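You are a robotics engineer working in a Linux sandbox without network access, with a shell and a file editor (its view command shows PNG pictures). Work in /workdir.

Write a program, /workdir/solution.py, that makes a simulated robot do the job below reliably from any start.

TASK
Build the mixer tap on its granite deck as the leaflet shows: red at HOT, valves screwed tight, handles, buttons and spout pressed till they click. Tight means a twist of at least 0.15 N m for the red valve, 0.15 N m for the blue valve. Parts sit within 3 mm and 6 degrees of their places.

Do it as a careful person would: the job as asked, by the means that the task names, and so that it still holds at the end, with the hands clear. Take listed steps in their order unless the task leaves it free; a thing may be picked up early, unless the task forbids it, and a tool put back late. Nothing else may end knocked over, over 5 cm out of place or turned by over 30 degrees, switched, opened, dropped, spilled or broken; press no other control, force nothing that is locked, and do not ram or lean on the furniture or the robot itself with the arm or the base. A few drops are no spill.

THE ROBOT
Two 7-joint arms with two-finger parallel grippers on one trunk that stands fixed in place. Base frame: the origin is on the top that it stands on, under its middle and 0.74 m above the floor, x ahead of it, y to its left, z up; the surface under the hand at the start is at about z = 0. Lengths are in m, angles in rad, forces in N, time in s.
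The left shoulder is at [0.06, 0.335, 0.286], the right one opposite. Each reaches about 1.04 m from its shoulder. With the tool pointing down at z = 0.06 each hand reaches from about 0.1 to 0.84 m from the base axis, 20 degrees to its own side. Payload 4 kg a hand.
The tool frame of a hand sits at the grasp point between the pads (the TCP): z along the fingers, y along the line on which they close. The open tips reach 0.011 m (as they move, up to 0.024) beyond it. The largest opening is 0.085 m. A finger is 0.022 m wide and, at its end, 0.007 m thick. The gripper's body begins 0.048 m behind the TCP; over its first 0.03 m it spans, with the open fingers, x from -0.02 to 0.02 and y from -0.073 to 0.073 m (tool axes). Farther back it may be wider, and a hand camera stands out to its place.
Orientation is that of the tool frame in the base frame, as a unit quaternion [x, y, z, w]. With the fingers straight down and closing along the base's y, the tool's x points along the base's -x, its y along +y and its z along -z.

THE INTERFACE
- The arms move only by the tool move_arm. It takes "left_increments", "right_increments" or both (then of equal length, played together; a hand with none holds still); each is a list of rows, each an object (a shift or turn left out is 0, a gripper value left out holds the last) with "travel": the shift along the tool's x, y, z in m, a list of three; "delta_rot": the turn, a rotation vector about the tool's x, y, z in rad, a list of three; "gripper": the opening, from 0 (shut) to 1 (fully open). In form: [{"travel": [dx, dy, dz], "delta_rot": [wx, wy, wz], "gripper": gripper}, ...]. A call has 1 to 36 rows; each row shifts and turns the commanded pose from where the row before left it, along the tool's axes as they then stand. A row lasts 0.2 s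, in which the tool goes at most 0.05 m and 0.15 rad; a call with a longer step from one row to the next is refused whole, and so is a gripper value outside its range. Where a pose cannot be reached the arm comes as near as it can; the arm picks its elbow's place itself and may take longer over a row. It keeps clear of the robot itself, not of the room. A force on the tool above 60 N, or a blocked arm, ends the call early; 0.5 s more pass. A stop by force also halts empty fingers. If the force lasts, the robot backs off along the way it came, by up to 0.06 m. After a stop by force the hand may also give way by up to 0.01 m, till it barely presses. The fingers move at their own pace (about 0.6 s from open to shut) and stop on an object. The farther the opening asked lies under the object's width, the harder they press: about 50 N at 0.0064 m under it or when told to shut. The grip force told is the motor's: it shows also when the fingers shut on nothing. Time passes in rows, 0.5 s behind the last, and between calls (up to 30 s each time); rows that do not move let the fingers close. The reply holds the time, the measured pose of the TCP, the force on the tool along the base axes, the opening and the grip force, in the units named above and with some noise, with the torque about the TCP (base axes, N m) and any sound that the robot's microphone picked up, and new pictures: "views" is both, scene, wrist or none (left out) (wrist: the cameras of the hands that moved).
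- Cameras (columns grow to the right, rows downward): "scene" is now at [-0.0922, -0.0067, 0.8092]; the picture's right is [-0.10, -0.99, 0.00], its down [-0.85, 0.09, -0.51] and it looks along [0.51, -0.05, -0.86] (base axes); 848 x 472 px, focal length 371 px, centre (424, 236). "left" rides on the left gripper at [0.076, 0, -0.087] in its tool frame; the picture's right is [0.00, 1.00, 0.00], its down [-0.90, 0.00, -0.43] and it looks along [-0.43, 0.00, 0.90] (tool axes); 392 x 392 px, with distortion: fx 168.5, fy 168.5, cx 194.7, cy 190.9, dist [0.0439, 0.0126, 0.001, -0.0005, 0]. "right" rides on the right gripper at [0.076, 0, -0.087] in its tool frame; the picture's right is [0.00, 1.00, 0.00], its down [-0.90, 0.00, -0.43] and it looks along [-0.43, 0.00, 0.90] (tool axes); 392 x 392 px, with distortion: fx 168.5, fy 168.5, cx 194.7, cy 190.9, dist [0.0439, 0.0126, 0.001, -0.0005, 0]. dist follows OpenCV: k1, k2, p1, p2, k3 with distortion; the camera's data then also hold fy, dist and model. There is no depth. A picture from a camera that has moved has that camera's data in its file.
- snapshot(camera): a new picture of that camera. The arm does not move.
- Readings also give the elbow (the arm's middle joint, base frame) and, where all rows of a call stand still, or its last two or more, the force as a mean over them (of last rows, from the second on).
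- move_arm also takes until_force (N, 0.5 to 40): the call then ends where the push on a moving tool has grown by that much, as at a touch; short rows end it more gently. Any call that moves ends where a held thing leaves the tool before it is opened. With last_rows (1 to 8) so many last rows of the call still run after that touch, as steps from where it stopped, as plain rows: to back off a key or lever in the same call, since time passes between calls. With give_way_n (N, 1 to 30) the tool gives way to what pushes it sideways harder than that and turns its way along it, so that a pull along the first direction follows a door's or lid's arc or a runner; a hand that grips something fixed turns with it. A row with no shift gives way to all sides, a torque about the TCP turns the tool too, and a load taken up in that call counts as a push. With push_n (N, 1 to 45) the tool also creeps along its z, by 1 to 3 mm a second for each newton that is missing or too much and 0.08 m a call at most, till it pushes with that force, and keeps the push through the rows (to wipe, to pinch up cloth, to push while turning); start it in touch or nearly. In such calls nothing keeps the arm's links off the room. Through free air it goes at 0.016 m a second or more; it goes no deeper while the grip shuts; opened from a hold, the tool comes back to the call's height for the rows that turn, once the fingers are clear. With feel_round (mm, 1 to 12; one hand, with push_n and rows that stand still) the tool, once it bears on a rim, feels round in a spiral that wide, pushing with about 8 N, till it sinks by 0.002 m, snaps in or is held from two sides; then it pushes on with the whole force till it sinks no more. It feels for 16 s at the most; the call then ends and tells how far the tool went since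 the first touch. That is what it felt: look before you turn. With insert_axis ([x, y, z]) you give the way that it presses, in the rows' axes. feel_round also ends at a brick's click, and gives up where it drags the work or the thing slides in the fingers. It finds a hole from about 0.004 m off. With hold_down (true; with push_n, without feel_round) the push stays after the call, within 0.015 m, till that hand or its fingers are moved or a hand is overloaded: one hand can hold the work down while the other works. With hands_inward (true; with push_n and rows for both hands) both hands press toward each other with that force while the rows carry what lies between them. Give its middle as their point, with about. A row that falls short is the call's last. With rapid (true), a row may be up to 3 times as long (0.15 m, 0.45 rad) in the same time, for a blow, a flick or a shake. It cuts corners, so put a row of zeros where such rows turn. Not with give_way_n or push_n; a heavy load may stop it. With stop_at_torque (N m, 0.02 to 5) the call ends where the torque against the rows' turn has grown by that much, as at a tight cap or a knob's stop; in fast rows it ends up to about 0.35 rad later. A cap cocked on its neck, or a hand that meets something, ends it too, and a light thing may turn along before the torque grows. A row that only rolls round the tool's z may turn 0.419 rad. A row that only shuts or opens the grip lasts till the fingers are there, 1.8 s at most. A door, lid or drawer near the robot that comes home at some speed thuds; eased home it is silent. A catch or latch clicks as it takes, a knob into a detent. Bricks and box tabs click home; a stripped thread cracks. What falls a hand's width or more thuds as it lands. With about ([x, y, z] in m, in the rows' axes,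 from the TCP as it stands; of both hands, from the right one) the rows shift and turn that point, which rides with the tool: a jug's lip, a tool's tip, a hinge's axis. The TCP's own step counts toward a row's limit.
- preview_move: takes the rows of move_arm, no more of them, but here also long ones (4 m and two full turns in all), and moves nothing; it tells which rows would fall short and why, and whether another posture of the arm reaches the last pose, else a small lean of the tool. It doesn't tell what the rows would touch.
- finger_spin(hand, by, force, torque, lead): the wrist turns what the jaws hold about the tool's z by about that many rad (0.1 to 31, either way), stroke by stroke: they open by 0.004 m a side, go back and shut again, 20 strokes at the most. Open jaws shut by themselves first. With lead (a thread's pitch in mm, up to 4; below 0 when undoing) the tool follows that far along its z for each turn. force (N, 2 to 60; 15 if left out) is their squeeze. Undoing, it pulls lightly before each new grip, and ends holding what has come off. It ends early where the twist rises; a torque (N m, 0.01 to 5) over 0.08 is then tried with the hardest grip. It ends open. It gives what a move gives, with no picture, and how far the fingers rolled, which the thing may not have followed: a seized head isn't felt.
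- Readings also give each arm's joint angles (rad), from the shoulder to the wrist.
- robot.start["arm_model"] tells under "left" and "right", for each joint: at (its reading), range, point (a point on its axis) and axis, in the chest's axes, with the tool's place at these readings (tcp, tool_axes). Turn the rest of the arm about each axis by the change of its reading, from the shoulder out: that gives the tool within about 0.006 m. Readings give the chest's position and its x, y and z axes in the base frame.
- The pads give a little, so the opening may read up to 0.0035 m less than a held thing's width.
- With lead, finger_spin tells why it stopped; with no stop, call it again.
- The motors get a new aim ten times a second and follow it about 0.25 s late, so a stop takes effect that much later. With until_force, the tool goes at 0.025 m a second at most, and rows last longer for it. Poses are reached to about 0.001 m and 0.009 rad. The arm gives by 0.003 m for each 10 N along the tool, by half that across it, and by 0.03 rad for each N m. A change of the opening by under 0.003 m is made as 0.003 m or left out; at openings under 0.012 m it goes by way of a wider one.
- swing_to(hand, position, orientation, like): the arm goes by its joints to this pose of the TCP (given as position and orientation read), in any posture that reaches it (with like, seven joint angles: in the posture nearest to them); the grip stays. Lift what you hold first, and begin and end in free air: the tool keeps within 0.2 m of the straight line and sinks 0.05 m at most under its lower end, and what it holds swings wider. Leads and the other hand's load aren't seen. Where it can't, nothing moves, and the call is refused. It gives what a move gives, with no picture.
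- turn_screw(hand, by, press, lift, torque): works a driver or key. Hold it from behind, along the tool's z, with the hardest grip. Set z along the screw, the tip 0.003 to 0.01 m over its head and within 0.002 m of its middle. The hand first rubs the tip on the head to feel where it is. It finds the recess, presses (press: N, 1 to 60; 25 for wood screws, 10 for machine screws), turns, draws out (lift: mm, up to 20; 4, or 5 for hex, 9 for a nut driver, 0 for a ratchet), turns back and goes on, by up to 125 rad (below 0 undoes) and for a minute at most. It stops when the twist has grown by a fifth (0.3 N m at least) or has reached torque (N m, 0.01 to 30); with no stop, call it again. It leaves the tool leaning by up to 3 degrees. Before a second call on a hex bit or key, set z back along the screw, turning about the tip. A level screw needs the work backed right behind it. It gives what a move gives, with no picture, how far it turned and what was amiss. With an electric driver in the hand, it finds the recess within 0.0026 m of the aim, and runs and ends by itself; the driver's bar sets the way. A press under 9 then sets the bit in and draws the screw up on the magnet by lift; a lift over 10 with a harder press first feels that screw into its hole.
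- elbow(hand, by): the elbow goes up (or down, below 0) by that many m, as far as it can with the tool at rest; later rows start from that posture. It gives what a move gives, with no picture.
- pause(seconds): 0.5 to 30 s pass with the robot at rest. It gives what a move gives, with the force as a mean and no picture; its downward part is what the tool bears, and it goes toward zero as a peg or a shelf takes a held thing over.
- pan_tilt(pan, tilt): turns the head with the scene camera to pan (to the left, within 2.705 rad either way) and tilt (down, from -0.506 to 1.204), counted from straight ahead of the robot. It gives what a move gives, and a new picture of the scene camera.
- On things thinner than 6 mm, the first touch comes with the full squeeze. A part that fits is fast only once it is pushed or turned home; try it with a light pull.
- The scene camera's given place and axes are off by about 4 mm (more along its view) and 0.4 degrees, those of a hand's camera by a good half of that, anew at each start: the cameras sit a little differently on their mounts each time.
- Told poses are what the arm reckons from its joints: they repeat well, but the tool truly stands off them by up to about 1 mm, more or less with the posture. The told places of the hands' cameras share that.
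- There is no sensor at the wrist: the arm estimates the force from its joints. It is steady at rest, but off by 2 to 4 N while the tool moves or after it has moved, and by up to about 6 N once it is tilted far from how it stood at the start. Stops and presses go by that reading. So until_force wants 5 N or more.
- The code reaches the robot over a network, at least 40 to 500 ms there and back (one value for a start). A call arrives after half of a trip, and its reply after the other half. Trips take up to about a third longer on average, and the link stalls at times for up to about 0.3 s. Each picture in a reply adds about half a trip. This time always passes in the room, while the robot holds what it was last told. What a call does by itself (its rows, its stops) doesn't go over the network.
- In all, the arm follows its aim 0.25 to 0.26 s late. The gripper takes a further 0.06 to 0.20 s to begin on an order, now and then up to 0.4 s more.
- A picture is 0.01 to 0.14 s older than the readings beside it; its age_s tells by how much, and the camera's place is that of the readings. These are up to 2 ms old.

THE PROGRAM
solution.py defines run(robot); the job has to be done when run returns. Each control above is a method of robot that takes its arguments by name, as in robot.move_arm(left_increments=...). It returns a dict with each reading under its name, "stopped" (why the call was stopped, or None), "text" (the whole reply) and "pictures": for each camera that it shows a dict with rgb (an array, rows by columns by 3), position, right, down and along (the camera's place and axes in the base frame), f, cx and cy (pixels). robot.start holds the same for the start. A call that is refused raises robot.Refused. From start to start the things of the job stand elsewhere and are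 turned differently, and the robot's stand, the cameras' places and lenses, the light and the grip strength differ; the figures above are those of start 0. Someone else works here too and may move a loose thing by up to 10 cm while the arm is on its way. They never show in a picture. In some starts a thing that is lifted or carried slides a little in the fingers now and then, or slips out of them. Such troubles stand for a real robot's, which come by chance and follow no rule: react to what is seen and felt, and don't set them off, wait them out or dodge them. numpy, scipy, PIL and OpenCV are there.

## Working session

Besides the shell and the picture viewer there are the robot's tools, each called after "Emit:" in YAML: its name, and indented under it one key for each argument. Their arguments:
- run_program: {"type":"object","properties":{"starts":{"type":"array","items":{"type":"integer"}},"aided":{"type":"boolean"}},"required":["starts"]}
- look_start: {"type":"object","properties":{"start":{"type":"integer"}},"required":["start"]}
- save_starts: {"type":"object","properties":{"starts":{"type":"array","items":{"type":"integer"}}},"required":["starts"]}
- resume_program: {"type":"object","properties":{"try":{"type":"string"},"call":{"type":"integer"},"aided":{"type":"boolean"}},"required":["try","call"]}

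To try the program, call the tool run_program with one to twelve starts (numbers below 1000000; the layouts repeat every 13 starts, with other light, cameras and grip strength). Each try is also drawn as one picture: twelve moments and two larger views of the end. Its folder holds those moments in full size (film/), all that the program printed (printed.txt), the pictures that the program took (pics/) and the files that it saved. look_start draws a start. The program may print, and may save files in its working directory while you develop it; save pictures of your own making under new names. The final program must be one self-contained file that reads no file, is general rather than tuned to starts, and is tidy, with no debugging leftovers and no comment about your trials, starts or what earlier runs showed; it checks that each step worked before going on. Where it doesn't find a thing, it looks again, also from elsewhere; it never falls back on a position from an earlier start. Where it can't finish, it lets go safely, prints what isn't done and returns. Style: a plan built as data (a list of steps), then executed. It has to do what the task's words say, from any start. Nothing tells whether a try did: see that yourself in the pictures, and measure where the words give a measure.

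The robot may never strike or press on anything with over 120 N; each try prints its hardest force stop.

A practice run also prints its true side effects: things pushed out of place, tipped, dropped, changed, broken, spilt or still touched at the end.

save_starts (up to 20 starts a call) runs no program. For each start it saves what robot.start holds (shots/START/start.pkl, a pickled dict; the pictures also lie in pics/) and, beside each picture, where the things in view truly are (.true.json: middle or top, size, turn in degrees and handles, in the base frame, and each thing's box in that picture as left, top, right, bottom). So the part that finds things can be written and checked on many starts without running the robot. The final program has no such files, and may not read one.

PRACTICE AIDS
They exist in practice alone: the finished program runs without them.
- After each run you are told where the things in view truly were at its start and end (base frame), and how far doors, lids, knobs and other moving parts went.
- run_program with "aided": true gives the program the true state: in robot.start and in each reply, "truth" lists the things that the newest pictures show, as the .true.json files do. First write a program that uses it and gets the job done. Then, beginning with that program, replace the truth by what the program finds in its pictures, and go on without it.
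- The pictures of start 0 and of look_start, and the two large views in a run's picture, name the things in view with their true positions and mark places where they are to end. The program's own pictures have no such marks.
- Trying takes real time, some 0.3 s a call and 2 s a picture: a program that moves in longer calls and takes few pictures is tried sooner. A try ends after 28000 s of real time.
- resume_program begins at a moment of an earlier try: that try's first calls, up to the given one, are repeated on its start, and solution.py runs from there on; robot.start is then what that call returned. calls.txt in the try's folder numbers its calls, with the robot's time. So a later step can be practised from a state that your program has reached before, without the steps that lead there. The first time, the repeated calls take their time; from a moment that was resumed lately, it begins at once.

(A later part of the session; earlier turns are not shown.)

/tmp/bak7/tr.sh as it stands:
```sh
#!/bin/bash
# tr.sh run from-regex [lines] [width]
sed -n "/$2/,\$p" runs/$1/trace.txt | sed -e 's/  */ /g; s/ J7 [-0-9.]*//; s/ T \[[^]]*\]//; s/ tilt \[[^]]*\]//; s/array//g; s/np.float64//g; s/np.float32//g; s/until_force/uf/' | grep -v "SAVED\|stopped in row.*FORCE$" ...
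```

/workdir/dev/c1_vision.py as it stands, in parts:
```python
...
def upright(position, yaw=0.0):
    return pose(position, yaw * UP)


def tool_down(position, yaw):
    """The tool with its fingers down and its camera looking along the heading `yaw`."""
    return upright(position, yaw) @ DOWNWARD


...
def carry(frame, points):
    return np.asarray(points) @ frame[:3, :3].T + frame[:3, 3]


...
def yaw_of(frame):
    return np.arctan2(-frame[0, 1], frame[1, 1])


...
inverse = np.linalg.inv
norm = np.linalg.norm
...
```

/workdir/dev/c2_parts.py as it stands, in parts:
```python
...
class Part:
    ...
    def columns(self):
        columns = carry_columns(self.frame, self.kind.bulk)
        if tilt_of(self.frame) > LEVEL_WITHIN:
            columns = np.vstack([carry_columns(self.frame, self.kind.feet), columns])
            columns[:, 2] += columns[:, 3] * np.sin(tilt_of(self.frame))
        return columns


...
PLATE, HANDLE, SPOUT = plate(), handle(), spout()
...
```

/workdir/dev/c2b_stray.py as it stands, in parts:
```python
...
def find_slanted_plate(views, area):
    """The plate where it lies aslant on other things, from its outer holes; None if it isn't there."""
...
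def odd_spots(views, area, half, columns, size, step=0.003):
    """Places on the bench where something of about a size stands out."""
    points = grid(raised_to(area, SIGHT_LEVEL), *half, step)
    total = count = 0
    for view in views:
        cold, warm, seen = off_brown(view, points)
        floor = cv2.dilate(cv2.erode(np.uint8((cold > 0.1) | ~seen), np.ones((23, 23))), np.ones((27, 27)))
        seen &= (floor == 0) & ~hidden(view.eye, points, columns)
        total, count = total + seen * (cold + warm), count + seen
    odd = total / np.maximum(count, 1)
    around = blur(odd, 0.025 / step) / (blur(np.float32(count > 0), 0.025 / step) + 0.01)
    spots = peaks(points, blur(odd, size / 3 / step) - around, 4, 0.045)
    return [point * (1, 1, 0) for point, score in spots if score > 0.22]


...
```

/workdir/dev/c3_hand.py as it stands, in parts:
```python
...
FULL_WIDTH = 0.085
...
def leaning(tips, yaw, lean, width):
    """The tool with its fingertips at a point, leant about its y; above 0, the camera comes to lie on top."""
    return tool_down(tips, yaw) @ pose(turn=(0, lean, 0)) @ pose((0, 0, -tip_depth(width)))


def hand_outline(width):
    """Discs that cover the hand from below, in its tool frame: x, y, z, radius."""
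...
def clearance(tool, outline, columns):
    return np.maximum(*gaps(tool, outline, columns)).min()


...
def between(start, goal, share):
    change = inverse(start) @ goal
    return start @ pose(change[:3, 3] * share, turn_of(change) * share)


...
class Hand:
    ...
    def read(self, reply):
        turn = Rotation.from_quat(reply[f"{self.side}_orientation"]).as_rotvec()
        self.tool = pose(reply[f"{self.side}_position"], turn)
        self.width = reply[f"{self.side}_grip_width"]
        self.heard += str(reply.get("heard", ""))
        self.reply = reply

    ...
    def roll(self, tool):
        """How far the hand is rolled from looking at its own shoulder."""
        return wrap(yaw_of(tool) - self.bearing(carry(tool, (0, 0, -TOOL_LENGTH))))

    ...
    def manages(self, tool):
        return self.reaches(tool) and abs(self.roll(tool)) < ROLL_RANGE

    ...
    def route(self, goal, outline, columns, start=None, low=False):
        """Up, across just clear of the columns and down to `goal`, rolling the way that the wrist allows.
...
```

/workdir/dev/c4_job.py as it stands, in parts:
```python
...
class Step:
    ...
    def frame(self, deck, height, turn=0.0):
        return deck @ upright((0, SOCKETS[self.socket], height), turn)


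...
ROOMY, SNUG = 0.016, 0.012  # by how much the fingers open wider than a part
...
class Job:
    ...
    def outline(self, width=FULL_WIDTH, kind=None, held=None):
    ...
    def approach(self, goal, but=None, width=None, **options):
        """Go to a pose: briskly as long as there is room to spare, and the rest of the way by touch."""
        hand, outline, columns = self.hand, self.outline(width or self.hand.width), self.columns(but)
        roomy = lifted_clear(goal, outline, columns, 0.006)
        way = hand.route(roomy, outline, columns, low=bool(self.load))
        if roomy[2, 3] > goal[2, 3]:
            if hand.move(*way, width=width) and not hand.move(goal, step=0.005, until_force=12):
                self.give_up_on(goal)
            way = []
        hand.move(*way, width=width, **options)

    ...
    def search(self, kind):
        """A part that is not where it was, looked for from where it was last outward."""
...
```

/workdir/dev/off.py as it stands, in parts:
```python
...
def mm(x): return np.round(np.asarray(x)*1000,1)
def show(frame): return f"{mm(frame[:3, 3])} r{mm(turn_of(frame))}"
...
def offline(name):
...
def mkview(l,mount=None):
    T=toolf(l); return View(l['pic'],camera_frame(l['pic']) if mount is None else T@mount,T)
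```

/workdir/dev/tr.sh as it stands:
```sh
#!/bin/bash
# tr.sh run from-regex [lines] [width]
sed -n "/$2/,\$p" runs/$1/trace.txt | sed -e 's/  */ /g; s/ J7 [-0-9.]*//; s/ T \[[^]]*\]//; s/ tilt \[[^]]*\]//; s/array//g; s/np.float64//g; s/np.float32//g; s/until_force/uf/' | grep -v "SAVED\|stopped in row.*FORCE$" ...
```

```bash
cd /workdir; ls runs/032_start72; cat runs/032_start72/printed.txt | head; sed -n 425,500p runs/032_start72/trace.txt | sed -e 's/  */ /g; s/ J7 [-0-9.]*//; s/ T \[[^]]*\]//; s/ tilt \[[^]]*\]//; s/array//g; s/np.float64//g; s/np.float32//g; s/until_force/uf/' | cut -c1-170
```

```text
calls.txt
film
film.png
log.pkl
pics
printed.txt
solution.py
trace.txt
ution.py", line 2065, in carry_out
    self.persist(step, getattr(self, step.finish), step, proud)
    ~~~~~~~~~~~~^^^^^^^^^^^^^^^^^^^^^^^^^^^^^^^^^^^^^^^^^^^^^^^
  File "solution.py", line 2060, in persist
    raise Stuck(f"{aim}: {trouble}")
<run_path>.Stuck: cross handle (hot): it does not click

===== sleeve (cold)
plan left cost 0.1 lean 0.0 -0.0 to tilt 0 [484.1 177.5 123.2] room 18.1
335 736.7 L 13 [438.6 365.7 108.5] yaw -179.8 F [1.0, -1.4, 0.3] w 0.0108 0.2 pic79 
A [-0.8 0.4 0. ] r[-0. 0. 0.] 0.42
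SETBACK it is not where it was
337 740.4 L 15 [85.0] [493.4 376.9 69.7] yaw 73.2 F [1.3, -0.2, -1.3] w 0.0851 0.1 pic80 
339 743.3 L 11 [85.0] [515.4 384.4 69.4] yaw 147.5 F [-1.2, 0.6, -0.1] w 0.0851 0.0 pic81 
341 746.6 L 13 [85.0] [511.3 410.1 69.8] yaw -132.1 F [0.2, -1.3, 0.1] w 0.0851 0.1 pic82 
343 749.5 L 11 [85.0] [487.6 412. 70. ] yaw -57.6 F [1.2, 1.0, 0.0] w 0.0851 0.2 pic83 
study [498.8 395.2 0. ] 4 ((0.82), 0, ([491.5, 427.3, 17.1]), 'TRUE [-0.5 -0.3 -0.1] yaw 5 tilt 0')
345 758.7 L 35 [85.0] [486.9 408.5 69.8] yaw 77.4 F [1.5, -0.2, -0.2] w 0.0851 0.0 pic84 
347 761.6 L 11 [85.0] [508.7 418.7 69.8] yaw 151.8 F [0.0, 0.1, -1.5] w 0.0851 0.1 pic85 
349 764.9 L 13 [85.0] [503.8 444.1 70.1] yaw -127.8 F [-0.3, -1.6, -0.1] w 0.0851 0.0 pic86 
351 768.6 L 15 [85.0] [479. 444. 69.4] yaw -53.0 F [0.4, 0.7, -0.3] w 0.0851 0.0 pic87 
study [491.5 427.3 0. ] 4 ((0.82), 0, ([491.4, 427.3, 17.4]), 'TRUE [-0.4 -0.3 -0.4] yaw 5 tilt 0')
plan left cost 0.27 lean 0.0 -0.0 to tilt 0 [484.1 177.5 123.2] room 6.8
354 773.0 L 10 [487.3 359.8 109.2] yaw -120.3 F [-0.3, -1.1, -2.9] w 0.0851 0.1 pic88 
A [ 0.2 -0.4 0. ] r[-0. -0. 0.] 0.95
355 775.3 L 6 [31.0] [491.4 427.3 60.4] yaw -119.9 F [-0.2, -0.4, -0.5] w 0.0308 0.1 pic89 
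B [-0.1 0.4 0. ] r[ 0. -0. 0.] 0.74 AB [-0.1 0.1 -0.3] r[-0. -0. -0.] 0.8
truth TRUE [-0.6 0. 0.3] yaw 5 tilt 0
356 776.7 L 4 {'uf': 10} [491.3 427.4 41. ] yaw -119.9 F [1.8, 0.4, -0.8] w 0.0308 0.1 
357 777.5 L 1 [492.1 426.4 37.8] yaw -119.9 F [0.6, -0.5, -1.3] w 0.0308 0.1 
358 778.4 L 1 [0.0] [492.1 426.3 37.9] yaw -119.9 F [0.6, -0.4, -1.0] w 0.0147 40.9 
359 779.4 L 2 [492.2 427.1 67.9] yaw -119.9 F [0.3, 1.0, -1.7] w 0.0147 40.8 
360 785.4 L 27 [483.2 177.7 182.4] yaw 103.0 F [2.1, 0.0, 0.2] w 0.0147 40.9 pic90 
362 787.1 L 4 [486.5 163.4 239.8] yaw 103.0 F [0.0, 2.3, -1.4] w 0.0147 40.7 pic91 
363 788.8 L 4 [486.5 163.7 379.8] yaw 103.0 F [-0.7, -0.1, -1.0] w 0.0147 40.8 
364 791.8 L swing_to [419.5 540.7 400.2] yaw 118.8 F [0.3, -0.1, -0.2] w 0.0147 40.5 
365 792.9 R pan_tilt {'pan': 0.0, 'tilt': 0.95} [ 420.2 -540. 399.9] yaw -118.6 F [-0.2, -1.1, 0.3] w 0.0337 0.0 pic92 
deck score 0.21
367 799.6 L 9 [424.8 237.5 239.8] yaw 118.8 F [-0.1, -0.2, -1.3] w 0.0147 40.6 pic93 
deck [10.3 2.7 -0.5] r[ 0. 0. 26.6]
368 801.2 L 4 [444.8 263.2 182.9] yaw 106.6 F [-1.3, -0.7, -1.3] w 0.0147 40.5 pic94 
369 802.3 L 2 [446.4 262.6 176.1] yaw 106.6 F [-0.3, 0.4, -0.2] w 0.0147 40.7 
370 803.0 L 1 [446.2 262.9 173.8] yaw 106.6 F [-0.6, -0.1, 2.0] w 0.0147 41.7 
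371 804.3 L 7 {'uf': 6} [445.5 262.5 170.5] yaw 106.6 F [0.8, 1.2, -0.4] w 0.0147 40.6 
 >> stopped in row 3 (left hand): FORCE
foot 68.2
372 812.6 L 3 {'push_n': 10, 'feel_round': 5} [445.4 261.5 151.7] yaw 107.2 F [-0.2, 1.0, 0.2] w 0.0143 40.0 
 >> the left tool went since the first touch: [-0.0003, -0.0011, -0.0001] | stopped in row 3 (left hand): it sank and bears again, or is held from two sides
felt 49.4
proud -0.6
373 813.8 L 1 [31.0] [445.4 261.5 151.7] yaw 107.2 F [-0.1, 0.8, -0.5] w 0.0312 0.2 
374 815.2 L 4 [445.3 261.6 185. ] yaw 107.2 F [0.1, 0.3, -3.1] w 0.0312 0.1 pic95 
deck [-0. -0.8 -0.1] r[ 0. 0. -0.3]
seen 0.67
375 816.7 L 1 [11.0] [446. 261.6 192.1] yaw 107.2 F [-0.3, -0.9, -1.7] w 0.0112 0.1 
376 817.8 L 3 {'uf': 12} [446. 261.2 181.2] yaw 107.2 F [-1.0, 0.3, -1.2] w 0.0112 0.0 
377 818.6 L 1 [11.0] [446. 261.1 181.3] yaw 107.2 F [-1.0, 0.3, -1.0] w 0.0112 0.1 
378 820.9 L 7 {'uf': 6} [446. 262.3 162.9] yaw 107.2 F [1.0, 0.4, 0.3] w 0.0112 0.3 
 >> stopped in row 7 (left hand): FORCE
touched 48.2
379 822.2 L 5 {'uf': 8} [446.3 262.3 162.9] yaw 107.2 F [1.2, 0.4, -0.6] w 0.0112 0.0 
 >> stopped in row 4 (left hand): FORCE
pressed -1.8
380 823.0 L 1 [11.0] [445.8 261.4 181.9] yaw 107.2 F [2.1, -0.9, -1.7] w 0.0112 0.0 
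381 823.8 L 1 [445.2 262. 191.9] yaw 107.2 F [-0.2, -0.4, -3.7] w 0.0112 0.0 
SAVED at call 381
===== cross handle (hot)
plan left cost 2.21 lean 0.34 0.34 to tilt 0 [497.1 89.2 123.2] room 1.8
384 826.1 L 7 [346.4 362.4 109. ] yaw 134.4 F [1.7, 0.6, -2.1] w 0.0112 0.1 pic96 
A [-1.3 2.1 0. ] r[ -0. -0. -31.7] 0.41
385 828.1 L 5 [52.5] [405.5 342.7 78.6] yaw 132.5 F [0.9, -0.1, -1.2] w 0.0528 0.1 pic97 
B [1.7 0.5 0. ] r[-0. -0. 0.3] 0.33 AB [ 0.2 0.2 -0. ] r[ 0. 0. -11.5] 0.39
truth TRUE [23.5 0.4 0.3] yaw 8 tilt 0
386 830.0 L 6 {'uf': 10} [406.2 342.8 64. ] yaw 132.0 F [0.1, 1.2, -2.0] w 0.0528 0.1 
 >> stopped in row 6 (left hand): FORCE
387 831.3 L 4 [405.5 342.3 113.4] yaw 131.9 F [0.1, 0.8, -2.5] w 0.0528 0.1 
SETBACK the hand met something on its way down
389 834.0 L 10 [85.0] [402.9 317.6 146.1] yaw 65.7 F [0.6, -0.1, -1.2] w 0.0851 0.1 pic98 
391 837.1 L 12 [85.0] [425.8 323.2 106. ] yaw 140.1 F [-0.3, -0.5, -0.1] w 0.0851 0.0 pic99 
393 840.6 L 14 [85.0] [425.3 349.6 105.7] yaw -139.9 F [0.9, 0.6, -0.3] w 0.0851 0.1 pic100 
395 843.5 L 11 [85.0] [402.9 354.3 101.1] yaw -65.1 F [1.7, 0.1, -1.9] w 0.0851 0.0 pic101 
study [411. 336.5 0. ] 4 ((0.32), 0, ([410. , 359.3, 25.2]), 'TRUE [-0. -0.3 0.8] yaw 1 tilt 0')
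plan left cost 0.26 lean 0.0 0.0 to tilt 0 [497.1 89.2 123.2] room 8.9
```

```bash
cd /workdir; grep -l "deck \[" runs/0[12]*/trace.txt runs/03*/trace.txt | while read f; do awk -v f=$f '/^deck \[/{s=$0; gsub(/[\[\]r]/," ",s); n=split(s,a," "); if (NR>60 && (a[2]*a[2]+a[3]*a[3]>25) && a[2]<200) print f, NR, $0}' $f; done | head -40
```

```text
runs/032_start72/trace.txt 457 deck [10.3  2.7 -0.5] r[ 0.   0.  26.6]
```

```bash
cd /workdir; sed -n 392,426p runs/032_start72/trace.txt | sed -e 's/  */ /g; s/ J7 [-0-9.]*//; s/ T \[[^]]*\]//; s/ tilt \[[^]]*\]//; s/array//g; s/np.float64//g; s/np.float32//g; s/until_force/uf/' | cut -c1-170; cat dev/show.py | head -30
```

```text
314 708.2 L 11 [499.3 364.4 108.5] yaw 179.9 F [1.1, -0.3, -2.0] w 0.0123 0.0 pic75 
A [0.1 0.5 0. ] r[0. 0. 0.] 0.98
315 709.7 L 4 [31.0] [559.2 394.2 60. ] yaw 179.8 F [0.1, -0.3, -2.2] w 0.0317 0.1 pic76 
B [ 0.3 -0.2 -0. ] r[ 0. -0. 0.] 0.74 AB [ 0.1 -0.1 -0.1] r[ 0. -0. -0.] 0.89
truth TRUE [ 0.1 -0.2 0.1] yaw -1 tilt 0
316 711.1 L 4 {'uf': 10} [559.3 394.2 41.3] yaw 179.8 F [0.1, -0.3, 1.0] w 0.0317 0.1 
317 711.9 L 1 [558.1 394.4 37.5] yaw 179.8 F [0.8, -0.2, 0.8] w 0.0317 0.2 
318 712.8 L 1 [0.0] [558.5 393.7 37.9] yaw 179.9 F [1.3, 1.0, 0.1] w 0.0147 41.1 
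319 713.8 L 2 [558.7 393.6 67.3] yaw 179.9 F [-1.2, -1.8, -0.6] w 0.0147 41.3 
320 718.2 L 19 [524.8 2.5 182.2] yaw 102.9 F [2.0, 1.2, -0.3] w 0.0147 40.8 pic77 
deck [ 0. -0.2 0.1] r[-0. -0. 2.4]
321 719.4 L 2 [524.1 2.9 174.8] yaw 102.9 F [0.9, 0.2, -0.2] w 0.0147 40.8 
322 720.1 L 1 [522.9 2.9 173.6] yaw 102.9 F [1.2, 1.2, 1.1] w 0.0147 41.3 
323 722.4 L 7 {'uf': 6} [524.1 1.9 151.8] yaw 102.9 F [1.8, 0.3, 1.1] w 0.0147 41.1 
 >> stopped in row 7 (left hand): FORCE
foot 50.0
proud -0.0
324 723.4 L 1 [31.0] [524. 2.1 151.6] yaw 102.4 F [-0.1, 0.8, 1.0] w 0.0308 0.1 
325 724.7 L 4 [523.8 2.3 184.9] yaw 102.4 F [-1.4, -2.1, -2.2] w 0.0308 0.1 pic78 
deck [0.4 0.1 0.3] r[0. 0. 0.3]
seen 0.67
326 726.2 L 1 [11.0] [524.6 2.8 191.6] yaw 102.9 F [-0.6, 0.8, -2.0] w 0.0108 0.1 
327 727.1 L 2 {'uf': 12} [524.5 1.8 181.7] yaw 102.9 F [-0.2, -0.3, -1.4] w 0.0108 0.0 
328 727.9 L 1 [11.0] [524.3 1.7 181.6] yaw 102.9 F [-0.1, -0.4, -1.7] w 0.0108 0.0 
329 730.2 L 7 {'uf': 6} [524.1 2.4 163.2] yaw 102.9 F [0.1, -0.3, 0.7] w 0.0108 0.1 
 >> stopped in row 7 (left hand): FORCE
touched 48.5
330 731.6 L 5 {'uf': 8} [524.6 2. 163.2] yaw 102.9 F [0.2, 0.5, 0.6] w 0.0108 0.1 
 >> stopped in row 4 (left hand): FORCE
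pressed -1.5
331 732.4 L 1 [11.0] [524. 2.7 181.1] yaw 102.9 F [-0.4, -0.5, -1.7] w 0.0108 0.1 
332 733.2 L 1 [523.4 2.5 191.2] yaw 102.9 F [1.2, -0.2, -1.3] w 0.0108 0.0 
SAVED at call 332
===== sleeve (cold)
plan left cost 0.1 lean 0.0 -0.0 to tilt 0 [484.1 177.5 123.2] room 18.1
import sys,pickle,cv2,numpy as np
# show.py log.pkl out idx,idx.. [x0,y0,x1,y1] scale cols gamma
L=pickle.load(open(sys.argv[1],'rb'))
idx=[int(i) for i in sys.argv[3].split(',')] if sys.argv[3]!='all' else range(len(L))
x0,y0,x1,y1=[int(i) for i in sys.argv[4].split(',')]
k=float(sys.argv[5]); cols=int(sys.argv[6]); gam=float(sys.argv[7]) if len(sys.argv)>7 else 0.8
ims=[]
for i in idx:
    im=L[i]['pic']['rgb'][y0:y1,x0:x1,::-1]
    im=(255*(im/255.)**gam).astype(np.uint8)
    im=cv2.resize(im,None,fx=k,fy=k,interpolation=cv2.INTER_CUBIC)
    cv2.putText(im,f"{i} {L[i]['tag']}",(5,18),0,0.55,(0,255,255),1)
    ims.append(im)
while len(ims)%cols: ims.append(ims[0]*0)
cv2.imwrite(sys.argv[2],np.vstack([np.hstack(ims[i:i+cols]) for i in range(0,len(ims),cols)]))
```

```bash
cd /workdir; ls runs/032_start72/film; sed -n 330,338p runs/032_start72/calls.txt | cut -c1-250; python3 - <<'E'
import pickle,numpy as np
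L=pickle.load(open('runs/032_start72/log.pkl','rb'))
prev={}
for i,l in enumerate(L):
    for t in l['read'].get('truth') or []:
        k=t['name']
        if any(s in k for s in ('deck','mat','leaflet','rack','stand')):
            c=np.array(t['centre'])
            key=(k, c[1]>0.15 if 'mat' in k else 0)
            if key not in prev or np.linalg.norm(prev[key]-c)>0.002:
                print(i,l['n'],k,c,t['yaw'])
                prev[key]=c
E
```

```text
00_0s.png
01_54s.png
02_91s.png
03_147s.png
04_236s.png
05_379s.png
06_530s.png
07_779s.png
08_883s.png
09_988s.png
10_1153s.png
11_1351s.png
330 731.6 s move_arm
331 732.4 s move_arm
332 733.2 s move_arm
333 733.4 s preview_move
334 733.5 s preview_move
335 736.7 s move_arm
336 736.8 s preview_move
337 740.4 s move_arm
338 740.5 s preview_move
0 5 granite tap deck [0.504 0.089 0.062] 103.0
79 335 granite tap deck [0.471 0.176 0.062] 107.0
115 444 mixer tap leaflet [0.171 0.04  0.133] 92.0
```

```bash
cd /workdir; python3 - <<'E'
import cv2,numpy as np
a=cv2.imread('runs/032_start72/film/06_530s.png'); b=cv2.imread('runs/032_start72/film/07_779s.png')
print(a.shape)
cv2.imwrite('v/k72a.png',np.hstack([a,b]))
E
python3 - <<'E'
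import pickle,numpy as np
L=pickle.load(open('/workdir/runs/032_start72/log.pkl','rb'))
for i in (75,78,79,80):
    print(i,[(t['name'],t['centre']) for t in L[i]['read']['truth']])
E
```

```text
(400, 640, 3)
75 [('granite tap deck', [0.504, 0.09, 0.062]), ('cover plate', [0.503, 0.089, 0.078]), ('flat rosette', [0.524, 0.003, 0.088]), ('bell shroud', [0.524, 0.001, 0.108]), ('spline sleeve', [0.559, 0.394, 0.017]), ('flat rosette', [0.484, 0.178, 0.088]), ('bell shroud', [0.484, 0.178, 0.108]), ('spline sleeve', [0.499, 0.395, 0.017]), ('tall spout collar', [0.405, -0.162, 0.024]), ('spout bush', [0.337, -0.201, 0.014]), ('red valve', [0.524, 0.002, 0.116]), ('cross handle', [0.413, 0.336, 0.026]), ('red button', [0.5, 0.46, 0.018]), ('blue valve', [0.484, 0.178, 0.116]), ('cross handle', [0.333, 0.338, 0.026]), ('blue button', [0.557, 0.459, 0.018])]
78 [('granite tap deck', [0.504, 0.09, 0.062]), ('cover plate', [0.503, 0.089, 0.078]), ('flat rosette', [0.524, 0.003, 0.088]), ('bell shroud', [0.524, 0.001, 0.108]), ('spline sleeve', [0.524, 0.002, 0.131]), ('flat rosette', [0.484, 0.178, 0.088]), ('bell shroud', [0.484, 0.178, 0.108]), ('spline sleeve', [0.499, 0.395, 0.017]), ('tall spout collar', [0.405, -0.162, 0.024]), ('spout bush', [0.337, -0.201, 0.014]), ('red valve', [0.524, 0.002, 0.116]), ('cross handle', [0.413, 0.336, 0.026]), ('red button', [0.5, 0.46, 0.018]), ('blue valve', [0.484, 0.178, 0.116]), ('cross handle', [0.333, 0.338, 0.026]), ('blue button', [0.557, 0.459, 0.018])]
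79 [('granite tap deck', [0.471, 0.176, 0.062]), ('cover plate', [0.471, 0.175, 0.078]), ('flat rosette', [0.497, 0.09, 0.088]), ('bell shroud', [0.497, 0.089, 0.108]), ('spline sleeve', [0.497, 0.089, 0.131]), ('flat rosette', [0.446, 0.261, 0.088]), ('bell shroud', [0.445, 0.263, 0.108]), ('spline sleeve', [0.491, 0.427, 0.017]), ('tall spout collar', [0.405, -0.162, 0.024]), ('spout bush', [0.337, -0.201, 0.014]), ('red valve', [0.497, 0.089, 0.116]), ('cross handle', [0.412, 0.36, 0.026]), ('red button', [0.485, 0.493, 0.018]), ('blue valve', [0.445, 0.262, 0.116]), ('cross handle', [0.332, 0.353, 0.026]), ('blue button', [0.542, 0.498, 0.018])]
80 [('granite tap deck', [0.471, 0.176, 0.062]), ('cover plate', [0.471, 0.175, 0.078]), ('flat rosette', [0.497, 0.09, 0.088]), ('bell shroud', [0.497, 0.089, 0.108]), ('spline sleeve', [0.497, 0.089, 0.131]), ('flat rosette', [0.446, 0.261, 0.088]), ('bell shroud', [0.445, 0.263, 0.108]), ('spline sleeve', [0.491, 0.427, 0.017]), ('tall spout collar', [0.405, -0.162, 0.024]), ('spout bush', [0.337, -0.201, 0.014]), ('red valve', [0.497, 0.089, 0.116]), ('cross handle', [0.412, 0.36, 0.026]), ('red button', [0.485, 0.493, 0.018]), ('blue valve', [0.445, 0.262, 0.116]), ('cross handle', [0.332, 0.353, 0.026]), ('blue button', [0.542, 0.498, 0.018])]
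```

View /workdir/v/k72a.png

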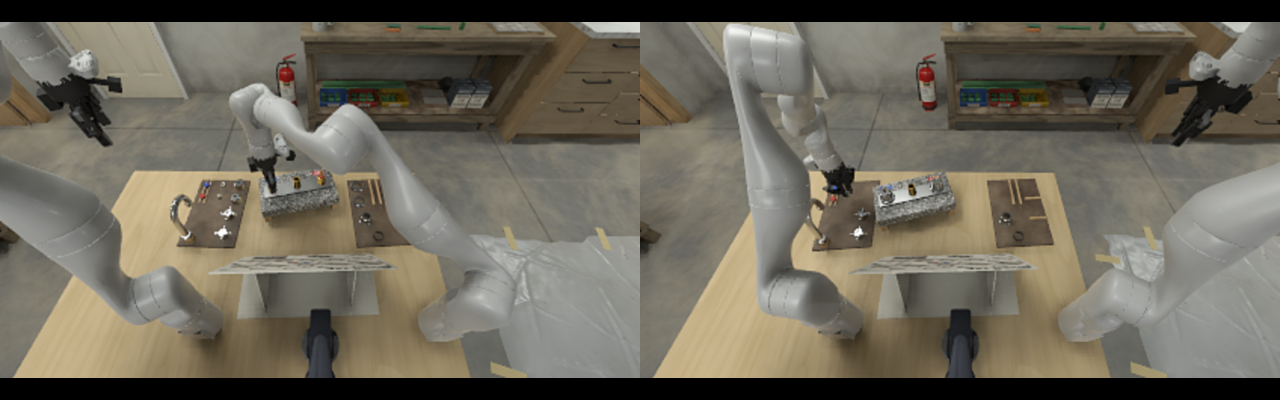

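```bash
cd /workdir; cat > dev/t_72.py <<'E'
from off import *
job = offline('032_start72_332')
h = job.hand
h.reply = {'left_joint angles':[0]*7}
h.present_roll = lambda: h.roll(h.aim)
print(h.width, mm(h.aim[:3,3]))
goal = tool_down((0.4386,0.3657,0.1085), np.radians(-179.8))
cols = job.columns()
way = h.route(goal, job.outline(), cols)
for w in way: print(mm(w[:3,3]), round(np.degrees(yaw_of(w))))
for a,b in zip(way,way[1:]):
    print([ (float(mm(clearance(between(a,b,s), hand_outline(FULL_WIDTH), cols))), float(mm(clearance(between(a,b,s), hand_outline(h.width), cols)))) for s in np.linspace(0,1,12)])
E
cd dev; python3 t_72.py
```

```text
0.0108 [524.    2.2 191.5]
[524.    2.2 191.5] 103
[481.3 184.  150. ] 137
[438.6 365.7 140. ] -180
[438.6 365.7 108.5] -180
[(38.3, 21.9), (37.2, 18.1), (39.0, 19.3), (45.6, 31.5), (42.4, 28.3), (38.6, 24.5), (34.8, 20.7), (30.6, 16.9), (26.8, 12.7), (23.0, 8.5), (19.2, -5.2), (18.7, -1.9)]
[(18.7, -1.9), (14.5, 0.4), (13.6, 5.4), (12.7, 20.0), (19.1, 29.7), (29.6, 36.8), (40.0, 44.4), (45.9, 56.9), (55.1, 64.6), (50.6, 58.0), (34.2, 43.2), (20.2, 31.0)]
[(20.2, 31.0), (20.2, 28.1), (20.0, 25.4), (17.2, 25.4), (16.1, 25.4), (16.1, 25.4), (16.1, 25.4), (16.1, 25.4), (16.1, 22.9), (16.1, 21.8), (16.1, 21.8), (14.3, 21.8)]
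```

```bash
cd /workdir; cat > dev/t_moved.py <<'E'
import pickle,glob,numpy as np,sys,os
for f in sorted(glob.glob('runs/0[123]*/log.pkl')):
    try: L=pickle.load(open(f,'rb'))
    except Exception as e: continue
    if not L or not L[0]['read'].get('truth'): continue
    if L[0]['read']['t']>60: continue
    tr=open(os.path.dirname(f)+'/trace.txt').read()
    last={}; out=[]
    for i,l in enumerate(L):
        seen={}
        for t in l['read'].get('truth') or []:
            seen.setdefault(t['name'],[]).append(t)
        for k,ts in seen.items():
            old=last.setdefault(k,[])
            for t in ts:
                c=np.array(t['centre'])
                d=[np.linalg.norm(c-o) for o,_ in old]
                if d and min(d)<0.006: old[int(np.argmin(d))]=(c,i); continue
                if len(old)>=(2 if any(s in k for s in ('rosette','shroud','sleeve','handle')) else 1):
                    # moved
                    cand=[j for j,(o,_) in enumerate(old) if all(np.linalg.norm(o-np.array(u['centre']))>0.006 for u in ts)]
                    j=min(cand or range(len(old)),key=lambda j:d[j])
                    o=old[j][0]
                    if abs(o[2]-c[2])<0.012 and c[2]<0.075 and l['read']['left_finger_force']<5 and l['read']['right_finger_force']<5:
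                        out.append(f"{k.split()[-1]}@{l['n']}:{l['tag'].split()[-1] if l['tag'] else ''} {np.round((c-o)*1000).astype(int).tolist()}")
                    old[j]=(c,i)
                else: old.append((c,i))
    if out: print(f.split('/')[1], 'X' if 'dropped' in tr else '', out[:5])
E
python3 dev/t_moved.py
```

```text
020_start3  ['collar@176:rosette [31, -45, 0]']
020_start8  ['collar@194:rosette [-66, 13, 0]']
021_start10 X ['rosette@89:rosette [-50, 56, -4]']
021_start11 X ['valve@47:valve [2, -12, 4]', 'rosette@61:rosette [-10, -29, 0]', 'rosette@67:rosette [-27, 5, 0]', 'shroud@85:shroud [27, -37, -3]', 'shroud@95:shroud [20, -17, 0]']
021_start3 X ['valve@79:valve [3, -18, -3]', 'rosette@89:rosette [-17, -3, 0]']
021_start8 X ['shroud@119:shroud [-46, -29, 5]', 'sleeve@129:sleeve [-4, -124, -10]', 'sleeve@139:sleeve [-2, -55, 0]', 'button@169:button [-4, -70, -1]', 'button@179:button [-18, -69, -1]']
022_start1 X ['rosette@97:wide2 [-54, 0, -2]', 'sleeve@145:wide4 [18, -36, 0]', 'handle@193:wide6 [66, -19, -7]', 'button@217:wide7 [11, -29, 2]', 'collar@241:wide8 [-50, 52, -9]']
022_start2 X ['shroud@145:wide3 [0, -21, 0]', 'sleeve@169:wide4 [-17, -32, 0]', 'sleeve@193:wide5 [-3, -26, 0]', 'handle@217:wide6 [27, 27, 2]', 'handle@241:wide7 [-16, -83, -7]']
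022_start5 X ['valve@95:wide1 [0, -9, 5]', 'rosette@119:wide2 [-19, 34, 0]', 'handle@185:wide5 [84, -58, -7]', 'button@233:wide7 [-15, -39, -1]', 'bush@273:bush [50, 0, 0]']
022_start7 X ['valve@71:wide0 [-14, -12, -1]', 'shroud@127:close2 [-27, 14, 0]', 'sleeve@169:wide4 [2, -20, 0]']
022_start9 X ['valve@49:wide0 [-62, 25, 7]', 'shroud@73:wide1 [50, -87, -9]', 'sleeve@97:wide2 [123, -97, -10]', 'sleeve@121:wide3 [-3, -6, 0]', 'handle@145:wide4 [59, -12, -1]']
023_start1 X ['shroud@88:shroud [258, -530, 0]', 'shroud@90:shroud [145, -297, 0]', 'shroud@92:shroud [26, -53, 0]', 'sleeve@530:sleeve [11, -21, 0]', 'handle@549:handle [20, -10, 0]']
023_start2 X ['valve@108:valve [8, -55, 0]', 'valve@132:valve [-83, 52, 0]', 'valve@195:valve [87, -38, 0]', 'valve@219:valve [-91, 38, 0]', 'valve@243:valve [90, -43, 0]']
023_start5 X ['shroud@103:shroud [-11, 28, 0]', 'sleeve@124:sleeve [-19, -82, 0]']
023_start9 X ['collar@64:valve [21, -56, 0]', 'valve@84:valve [4, 16, 0]', 'shroud@183:shroud [24, -97, -9]', 'sleeve@216:sleeve [31, -68, 0]']
024_start21  ['sleeve@313:sleeve [-60, -2, 0]']
024_start23  ['rosette@180:rosette [-4, 7, 0]', 'sleeve@252:sleeve [-60, 1, 0]']
024_start24  ['handle@292:handle [20, 60, 0]', 'handle@294:handle [5, 16, 0]']
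027_start28 X ['collar@268:rosette [3, -61, 0]', 'sleeve@322:sleeve [-60, 0, 0]', 'handle@371:handle [224, -342, 1]', 'handle@392:handle [-257, 287, -2]', 'button@523:button [-16, 165, -7]']
027_start37 X ['shroud@207:shroud [-308, 74, -6]', 'sleeve@279:sleeve [-4, -54, 0]']
028_start40  ['valve@131:valve [-76, -202, -8]']
031_start52 X ['spout@448:spout [173, -82, 9]']
031_start53 X ['rosette@177:rosette [29, 10, 0]', 'rosette@182:rosette [8, -14, 0]', 'rosette@207:rosette [-6, 20, 0]', 'collar@207:rosette [-2, 18, 0]', 'bush@207:rosette [-1, 17, 0]']
031_start54 X ['sleeve@271:sleeve [-60, 0, 0]']
031_start55 X ['spout@441:spout [-233, 144, -9]', 'spout@492:spout [197, -87, 9]']
031_start57 X ['button@346:button [2, 9, 0]']
031_start59 X ['spout@444:spout [14, 298, -11]']
031_start60 X ['rosette@186:rosette [-4, 12, 0]', 'sleeve@272:sleeve [-60, -2, 0]']
032_start61 X ['valve@87:valve [-578, 444, -9]']
032_start62 X ['valve@161:valve [-82, -90, 0]', 'sleeve@393:sleeve [-60, 1, 0]', 'bush@581:bush [30, -64, 0]']
032_start64 X ['handle@70:plate [-25, 43, 0]']
032_start65 X ['shroud@183:shroud [-18, 24, 0]', 'handle@383:handle [-57, 101, 7]', 'spout@587:spout [128, -90, 4]']
032_start66 X ['shroud@241:shroud [8, -17, 0]', 'button@402:button [15, -72, -1]', 'spout@822:spout [108, -187, 9]']
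032_start68 X ['spout@529:spout [-217, 145, -9]', 'spout@587:spout [194, -93, 9]']
032_start72 X ['valve@152:valve [-178, 33, 0]', 'deck@335:sleeve [-33, 86, 0]', 'sleeve@335:sleeve [-8, 32, 0]', 'handle@335:sleeve [-1, 24, 0]', 'handle@335:sleeve [-1, 15, 0]']
```

```bash
cd /workdir; cat > dev/where.py <<'E'
import pickle,sys,numpy as np
L=pickle.load(open(f'runs/{sys.argv[1]}/log.pkl','rb'))
prev=None
for i,l in enumerate(L):
    ts=[t for t in l['read'].get('truth') or [] if sys.argv[2] in t['name']]
    s=[(t['centre'],t['tilt']) for t in ts]
    if s and (prev is None or len(s)!=len(prev) or np.abs(np.array([a for a,_ in s])-np.array([a for a,_ in prev])).max()>0.003):
        print(i,l['n'],l['cam'],s); prev=s
print(len(L),[ (t['centre'],t['yaw']) for t in L[0]['read']['truth'] if 'deck' in t['name']])
E
python3 dev/where.py 032_start64 bush; python3 dev/where.py 032_start70 plate; grep -h -B1 -A1 "\[0.0\]" runs/03[12]*/trace.txt | awk '/\[0.0\]/{for(i=1;i<=NF;i++) if($i=="w") print $(i+1)}' | sort -n | awk '{printf "%.3f\n",$1}' | uniq -c | tr '\n' ';'
```

```text
0 5 scene [([0.581, -0.366, 0.014], 0)]
41 97 right [([0.577, -0.378, 0.014], 0)]
503 [([0.427, -0.119, 0.062], 126.0)]
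0 5 scene [([0.478, -0.293, 0.022], 0)]
29 68 right [([0.483, -0.178, 0.035], 24)]
34 [([0.475, 0.1, 0.062], 97.0)]
     44 0.000;     11 0.014;     15 0.015;     52 0.021;     28 0.022;     11 0.024;     20 0.025;      1 0.026;      1 0.027;      4 0.028;     14 0.036;     29 0.037;      3 0.040;     28 0.041;     10 0.042;      1 0.050;      2 0.051;     25 0.052;     24 0.056;
```

```bash
cd /workdir; dev/tr.sh 032_start64 "===== bush" 24 170; python3 dev/show.py runs/032_start70/log.pkl v/k70a.png 29,30,31,32 0,0,392,392 1.0 4
```

```text
===== bush (middle)
plan right cost 0.19 lean 0.0 0.0 to tilt 0 [ 427.2 -118.3 113.3] room 8.8
432 911.2 R 10 [ 516.8 -382.7 200.2] yaw 167.5 F [-0.1, 1.3, 0.5] w 0.0295 0.0 pic102 
A [-4.6 -2. -0. ] r[-0. -0. 0.] 0.27
SETBACK it is not where it was
434 915.6 R 17 [85.0] [ 572.8 -384. 140.5] yaw 62.1 F [0.5, -0.1, 0.7] w 0.085 0.0 pic103 
436 918.8 R 11 [85.0] [ 596.6 -379.9 69.5] yaw 136.6 F [-0.8, 0.0, 1.9] w 0.085 0.1 pic104 
438 922.1 R 12 [85.0] [ 598. -353.9 69.7] yaw -143.2 F [1.3, -0.2, 0.8] w 0.085 0.1 pic105 
440 925.4 R 11 [85.0] [ 574.6 -347. 69.5] yaw -68.7 F [0.1, -0.3, 1.2] w 0.085 0.0 pic106 
study [ 582.4 -365.7 0. ] 4 ((0.68), 0, ([ 576.2, -376.3, 14.1]), 'TRUE [-0.2 0.3 -0.1] yaw 37 tilt 0')
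plan right cost 0.23 lean 0.0 0.0 to tilt 0 [ 427.2 -118.3 113.3] room 21.7
443 931.5 R 15 [ 538.6 -432. 152.2] yaw -150.1 F [1.4, 0.8, 0.4] w 0.085 0.1 pic107 
A [ 0.1 0.1 -0. ] r[-0. -0. 0.] 0.89
444 933.7 R 7 [52.8] [ 576. -375.8 52.4] yaw -150.1 F [0.5, -0.7, 1.1] w 0.0529 0.0 pic108 
B [-0.2 -0. 0.1] r[-0. 0. 0.] 0.83 AB [-0.1 0. 0.1] r[-0. 0. 0.] 0.76
truth TRUE [-0.2 0.2 -0.1] yaw 37 tilt 0
445 935.1 R 3 {'uf': 10} [ 576.4 -377. 38.7] yaw -150.1 F [0.9, 0.0, 1.6] w 0.0529 0.0 
446 936.0 R 1 [ 576.8 -375.5 33.6] yaw -150.1 F [1.1, 0.6, 1.3] w 0.0529 0.2 
447 937.8 R 1 [0.0] [ 576.8 -375.6 34.6] yaw -150.1 F [1.2, 0.6, 1.8] w 0.0367 48.5 
448 938.9 R 2 [ 575.8 -375.8 64.3] yaw -150.1 F [0.5, -0.9, -0.1] w 0.0367 48.9 
449 941.6 R 6 [42.8] [ 520.2 -280.4 199.4] yaw -171.2 F [-0.5, 1.0, 1.2] w 0.0432 0.0 
450 943.6 R 1 [0.0] [ 520.4 -279.3 200.1] yaw -171.3 F [0.1, 0.5, 1.1] w 0.0 27.7 
dropped 3
451 944.5 R 1 [ 520.6 -279.2 200.2] yaw -171.2 F [0.2, 0.5, 1.1] w 0.0 28.2 pic109 
```

View /workdir/v/k70a.png

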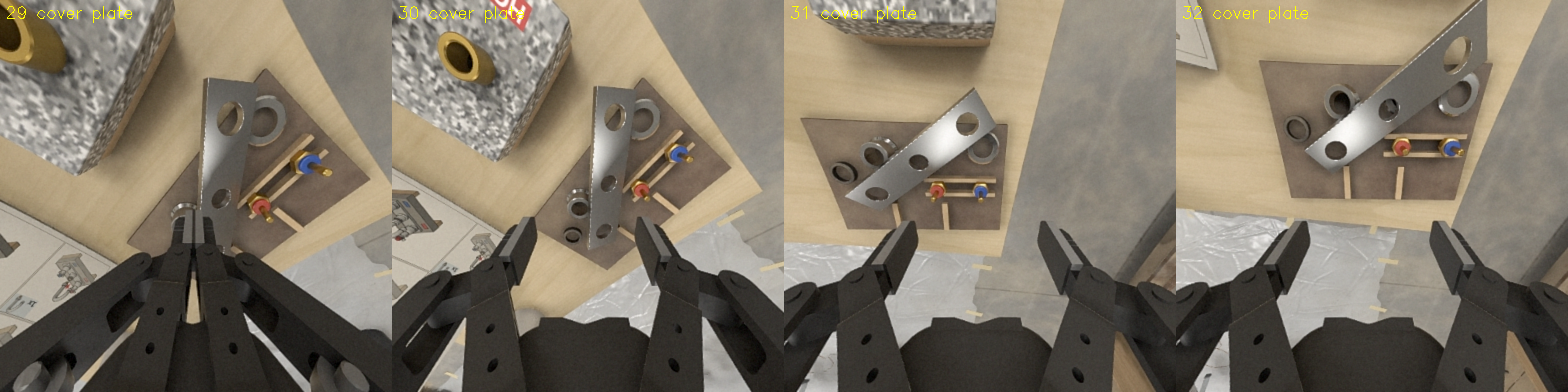

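```bash
cd /workdir; ls state | grep 032_start70; grep -n "slanted\|SETBACK" runs/032_start70/trace.txt | head -8; cat > dev/t_70.py <<'E'
from off import *
import glob
name=sorted(glob.glob('/workdir/state/032_start70*.pkl'))[0].split('/')[-1][:-4]
job = offline(name)
L=pickle.load(open('/workdir/runs/032_start70/log.pkl','rb'))
h=job.hands[1]
views=[mkview(L[i],h.mount) for i in (30,31,32)]
job.loose=[p for p in job.loose if p.kind is not PLATE]
area=upright((0.48,-0.2,0),yaw_of(job.deck))
part=find_slanted_plate(views,area); print(show(part.frame), part.frame[:3,:3])
job.loose.append(part)
others=job.columns(but=part)
for p in job.loose[:]:
    q=carry(inverse(part.frame),p.middle)
    if norm(q)<0.2: print(p.kind.name, mm(q))
for y in (0,0.01,-0.01,0.02,-0.02,0.04,-0.04,0.06,-0.06,0.09,-0.09):
  out=[]
  for yaw,lean in itertools.product(PLATE.grip_yaws,(0,0.25,-0.25)):
    grasp = leaning((0, y, PLATE.tips + 0.011 * abs(lean)), yaw, lean, PLATE.width)
    t=part.frame@grasp
    out.append((float(mm(clearance(t,hand_outline(PLATE.width+ROOMY),others))),int(h.manages(t))))
  print(y,out)
E
cd dev; python3 t_70.py
```

```text
032_start70_59.npy
032_start70_59.pkl
64:SETBACK it slipped out of the fingers
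68:slanted [0.6 0.5 0.6 0.6 0.5 0.6 0.5 0.6]
69:SETBACK no hand can carry the cover plate
70:SETBACK no hand can carry the cover plate
71:SETBACK no hand can carry the cover plate
72:SETBACK no hand can carry the cover plate
73:SETBACK no hand can carry the cover plate
74:SETBACK no hand can carry the cover plate
slanted [0.69 0.69 0.69 0.69 0.69 0.7  0.69 0.69]
[ 481.2 -175.4   29.8] r[ 171.4  387.7 -821.2] [[ 0.62  0.74  0.27]
 [-0.68  0.67 -0.3 ]
 [-0.4  -0.    0.92]]
blue valve [85.2 46.8 48.4]
red valve [ 47.5 -10.5  31.9]
collar [-33.  -46.  -20.7]
rosette [47.6 87.   3.6]
rosette [  7.   26.5 -14.1]
bush [ -40.2 -123.6  -34.8]
cover plate [0. 0. 5.]
0 [(-9.0, 0), (-6.8, 0), (-12.6, 1), (-9.0, 1), (-12.6, 1), (-6.8, 1)]
0.01 [(-1.9, 0), (1.9, 0), (-5.8, 1), (-1.9, 1), (-5.8, 1), (1.9, 1)]
-0.01 [(-13.5, 0), (-8.1, 0), (-8.1, 1), (-13.5, 1), (-8.1, 1), (-8.1, 1)]
0.02 [(2.6, 0), (4.2, 0), (-0.1, 1), (2.6, 1), (-0.1, 1), (4.2, 1)]
-0.02 [(-9.5, 1), (-12.8, 0), (-7.6, 1), (-9.5, 1), (-7.6, 1), (-12.8, 1)]
0.04 [(2.5, 0), (2.6, 0), (6.6, 1), (2.5, 1), (6.6, 1), (2.6, 1)]
-0.04 [(1.6, 1), (-0.1, 0), (10.4, 1), (1.6, 1), (10.4, 1), (-0.1, 1)]
0.06 [(-1.8, 0), (-1.2, 0), (1.2, 0), (-1.8, 1), (1.2, 1), (-1.2, 1)]
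-0.06 [(9.9, 1), (10.4, 0), (10.4, 1), (9.9, 1), (10.4, 1), (10.4, 1)]
0.09 [(-1.8, 0), (-1.2, 0), (-1.2, 0), (-1.8, 1), (-1.2, 1), (-1.2, 1)]
-0.09 [(12.2, 1), (11.4, 0), (13.7, 1), (12.2, 1), (13.7, 1), (11.4, 1)]
```

```bash
cd /workdir; cat > dev/t_slips.py <<'E'
import glob,re,os
n=0
for f in sorted(glob.glob('runs/0[123]*/trace.txt')):
    T=open(f).read().split('\n')
    steps=sum(l.startswith('=====') for l in T); n+=steps
    step=''
    for i,l in enumerate(T):
        if l.startswith('====='): step=l[6:]
        if 'held thing left' in l and not any('dropped' in x for x in T[i:i+5]):
            m=re.search(r'\[ *([-\d.]+) +([-\d.]+) +([-\d.]+)\] yaw',T[i-1])
            nxt=next((re.search(r'\(\(?(?:np.float\d+\()?([\d.]+)\)?, (\d+), (?:array)?\(?\[([^\]]*)\]',x) for x in T[i:i+400] if x.startswith('study') and 'TRUE' in x and re.search(r'TRUE \[ *-?\d\.\d? +-?\d\.\d? +-?\d\.\d? *\]',x)),None)
            print(f.split('/')[1],step,T[i-1].split()[0],m and [round(float(x)) for x in m.groups()], nxt and (nxt.group(2),nxt.group(3).replace(' ','')))
print(n)
E
python3 dev/t_slips.py
```

```text
015_start1 spout (middle) 286 [444, -176, 261] None
015_start2 cover plate (middle) 45 [462, 8, 167] None
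020_start0 collar (middle) 300 [525, -215, 220] None
020_start9 cover plate (middle) 46 [717, -359, 161] None
020_start9 rosette (cold) 186 None None
022_start2 shroud (hot) 118 [564, 216, 158] None
023_start9 red valve (hot) 82 None ('97', '574.,-257.6,11.1')
024_start23 rosette (cold) 180 [541, -164, 181] ('0', '547.,-197.5,15.5')
024_start24 cover plate (middle) 46 [692, -405, 68] ('0', '681.8,-232.6,14.4')
024_start24 rosette (hot) 170 [683, -233, 61] ('0', '681.8,-232.6,14.4')
028_start39 red button (hot) 260 [488, -210, 205] ('0', '480.6,-172.7,88.2')
028_start40 blue valve (cold) 108 [655, -242, 180] ('28', '717.7,-267.1,45.7')
028_start43 red button (hot) 285 [487, -149, 210] None
028_start44 spout (middle) 349 [332, 446, 162] None
029_start44 spout (middle) 349 [331, 446, 163] None
031_start57 shroud (cold) 233 [493, 318, 65] ('4', '493.1,317.3,25.3')
031_start57 blue button (cold) 344 [562, 454, 49] ('0', '562.2,462.1,18.8')
031_start60 rosette (hot) 186 [519, -240, 95] ('0', '524.7,-256.2,15.2')
031_start60 spout (middle) 582 [438, 55, 234] ('92', '407.5,1.8,16.4')
032_start62 rosette (cold) 286 None ('0', '550.7,-185.5,14.7')
032_start66 shroud (cold) 241 [338, -19, 114] ('0', '330.6,-2.6,23.7')
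032_start67 blue valve (cold) 207 [533, 85, 132] None
032_start70 cover plate (middle) 68 [477, -140, 139] None
032_start72 cross handle (hot) 495 [496, 89, 181] None
786
```

```bash
cd /workdir; mkdir -p dev/bak8; cp dev/c*.py dev/bak8/; awk '/^=====/{s=$2 $3; sub(/\(.*/,"",s); sub(/^(red|blue)/,"",s)} /^pressed/{print s, $2}' runs/02[4-9]*/trace.txt runs/03*/trace.txt | sort -k1,1 -k2,2n | awk '{a[$1]=a[$1] " " $2} END{for(k in a){n=split(a[k],b," "); printf "%s n=%d:", k, n; for(i=1;i<=n;i++) if(i<=6||i>n-3||b[i]<-3) printf " %s", b[i]; print ""}}' | cut -c1-250; awk '/^=====/{s=$2 $3; sub(/\(.*/,"",s); sub(/^(red|blue)/,"",s)} /^proud/{print s, $2}' runs/02[4-9]*/trace.txt runs/03*/trace.txt | sort -k1,1 -k2,2n | awk '{a[$1]=a[$1] " " $2} END{for(k in a){n=split(a[k],b," "); printf "proud %s n=%d:", k, n; for(i=1;i<=n;i++) if(i<=4||i>n-3) printf " %s", b[i]; print ""}}' | cut -c1-250
```

```text
shroud n=15: -6.8 -6.5 -1.8 -1.7 -1.6 -1.5 -0.9 -0.8 -0.5
crosshandle n=60: -20.1 -19.1 -19.1 -19.1 -19.1 -19.1 -19.0 -19.0 -19.0 -18.9 -18.9 -18.9 -18.9 -18.9 -18.9 -18.9 -18.8 -18.8 -18.7 -18.7 -18.6 -18.6 -18.5 -18.5 -18.5 -18.5 -18.5 -18.5 -18.4 -18.3 -14.6 -14.2 -14.0 -13.7 -13.3 0.3 0.5 0.7
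bush n=5: -11.3 -1.9 -1.7 -1.7 -1.5
spout n=13: -12.2 -10.8 -4.6 -2.1 -1.4 -0.8 0.3 0.4 1.1
rosette n=12: -1.8 -1.7 -1.6 -1.6 -1.4 -1.3 -1.1 -0.9 -0.8
coverplate n=51: -11.5 -11.3 -10.8 -10.8 -10.6 -1.7 25.8 25.9 26.0
button n=3: -10.8 -0.6 -0.4
sleeve n=16: -14.4 -13.7 -2.0 -1.8 -1.8 -1.8 -1.0 -0.9 -0.8
collar n=5: -1.5 -1.5 -1.2 -1.1 -1.0
proud shroud n=62: -1.1 -1.1 -1.0 -0.9 1.2 1.6 2.3
proud crosshandle n=58: -5.4 -1.2 -1.1 -0.9 2.2 2.2 2.9
proud bush n=25: -1.1 -0.8 -0.6 -0.5 1.0 1.6 1.8
proud spout n=19: -5.7 -5.0 -4.9 -2.3 1.0 1.2 1.5
proud rosette n=62: -1.1 -1.0 -0.7 -0.7 1.2 1.2 1.3
proud coverplate n=34: -2.1 -1.1 -0.9 -0.7 11.9 14.0 17.1
proud valve n=63: 6.1 6.5 6.5 6.7 8.9 9.0 9.4
proud button n=52: 0.3 0.6 0.7 0.7 2.7 2.7 3.5
proud sleeve n=62: -2.2 -1.8 -1.5 -0.9 1.7 2.3 6.5
proud collar n=26: -1.0 -0.7 -0.6 -0.5 0.6 1.0 1.6
```

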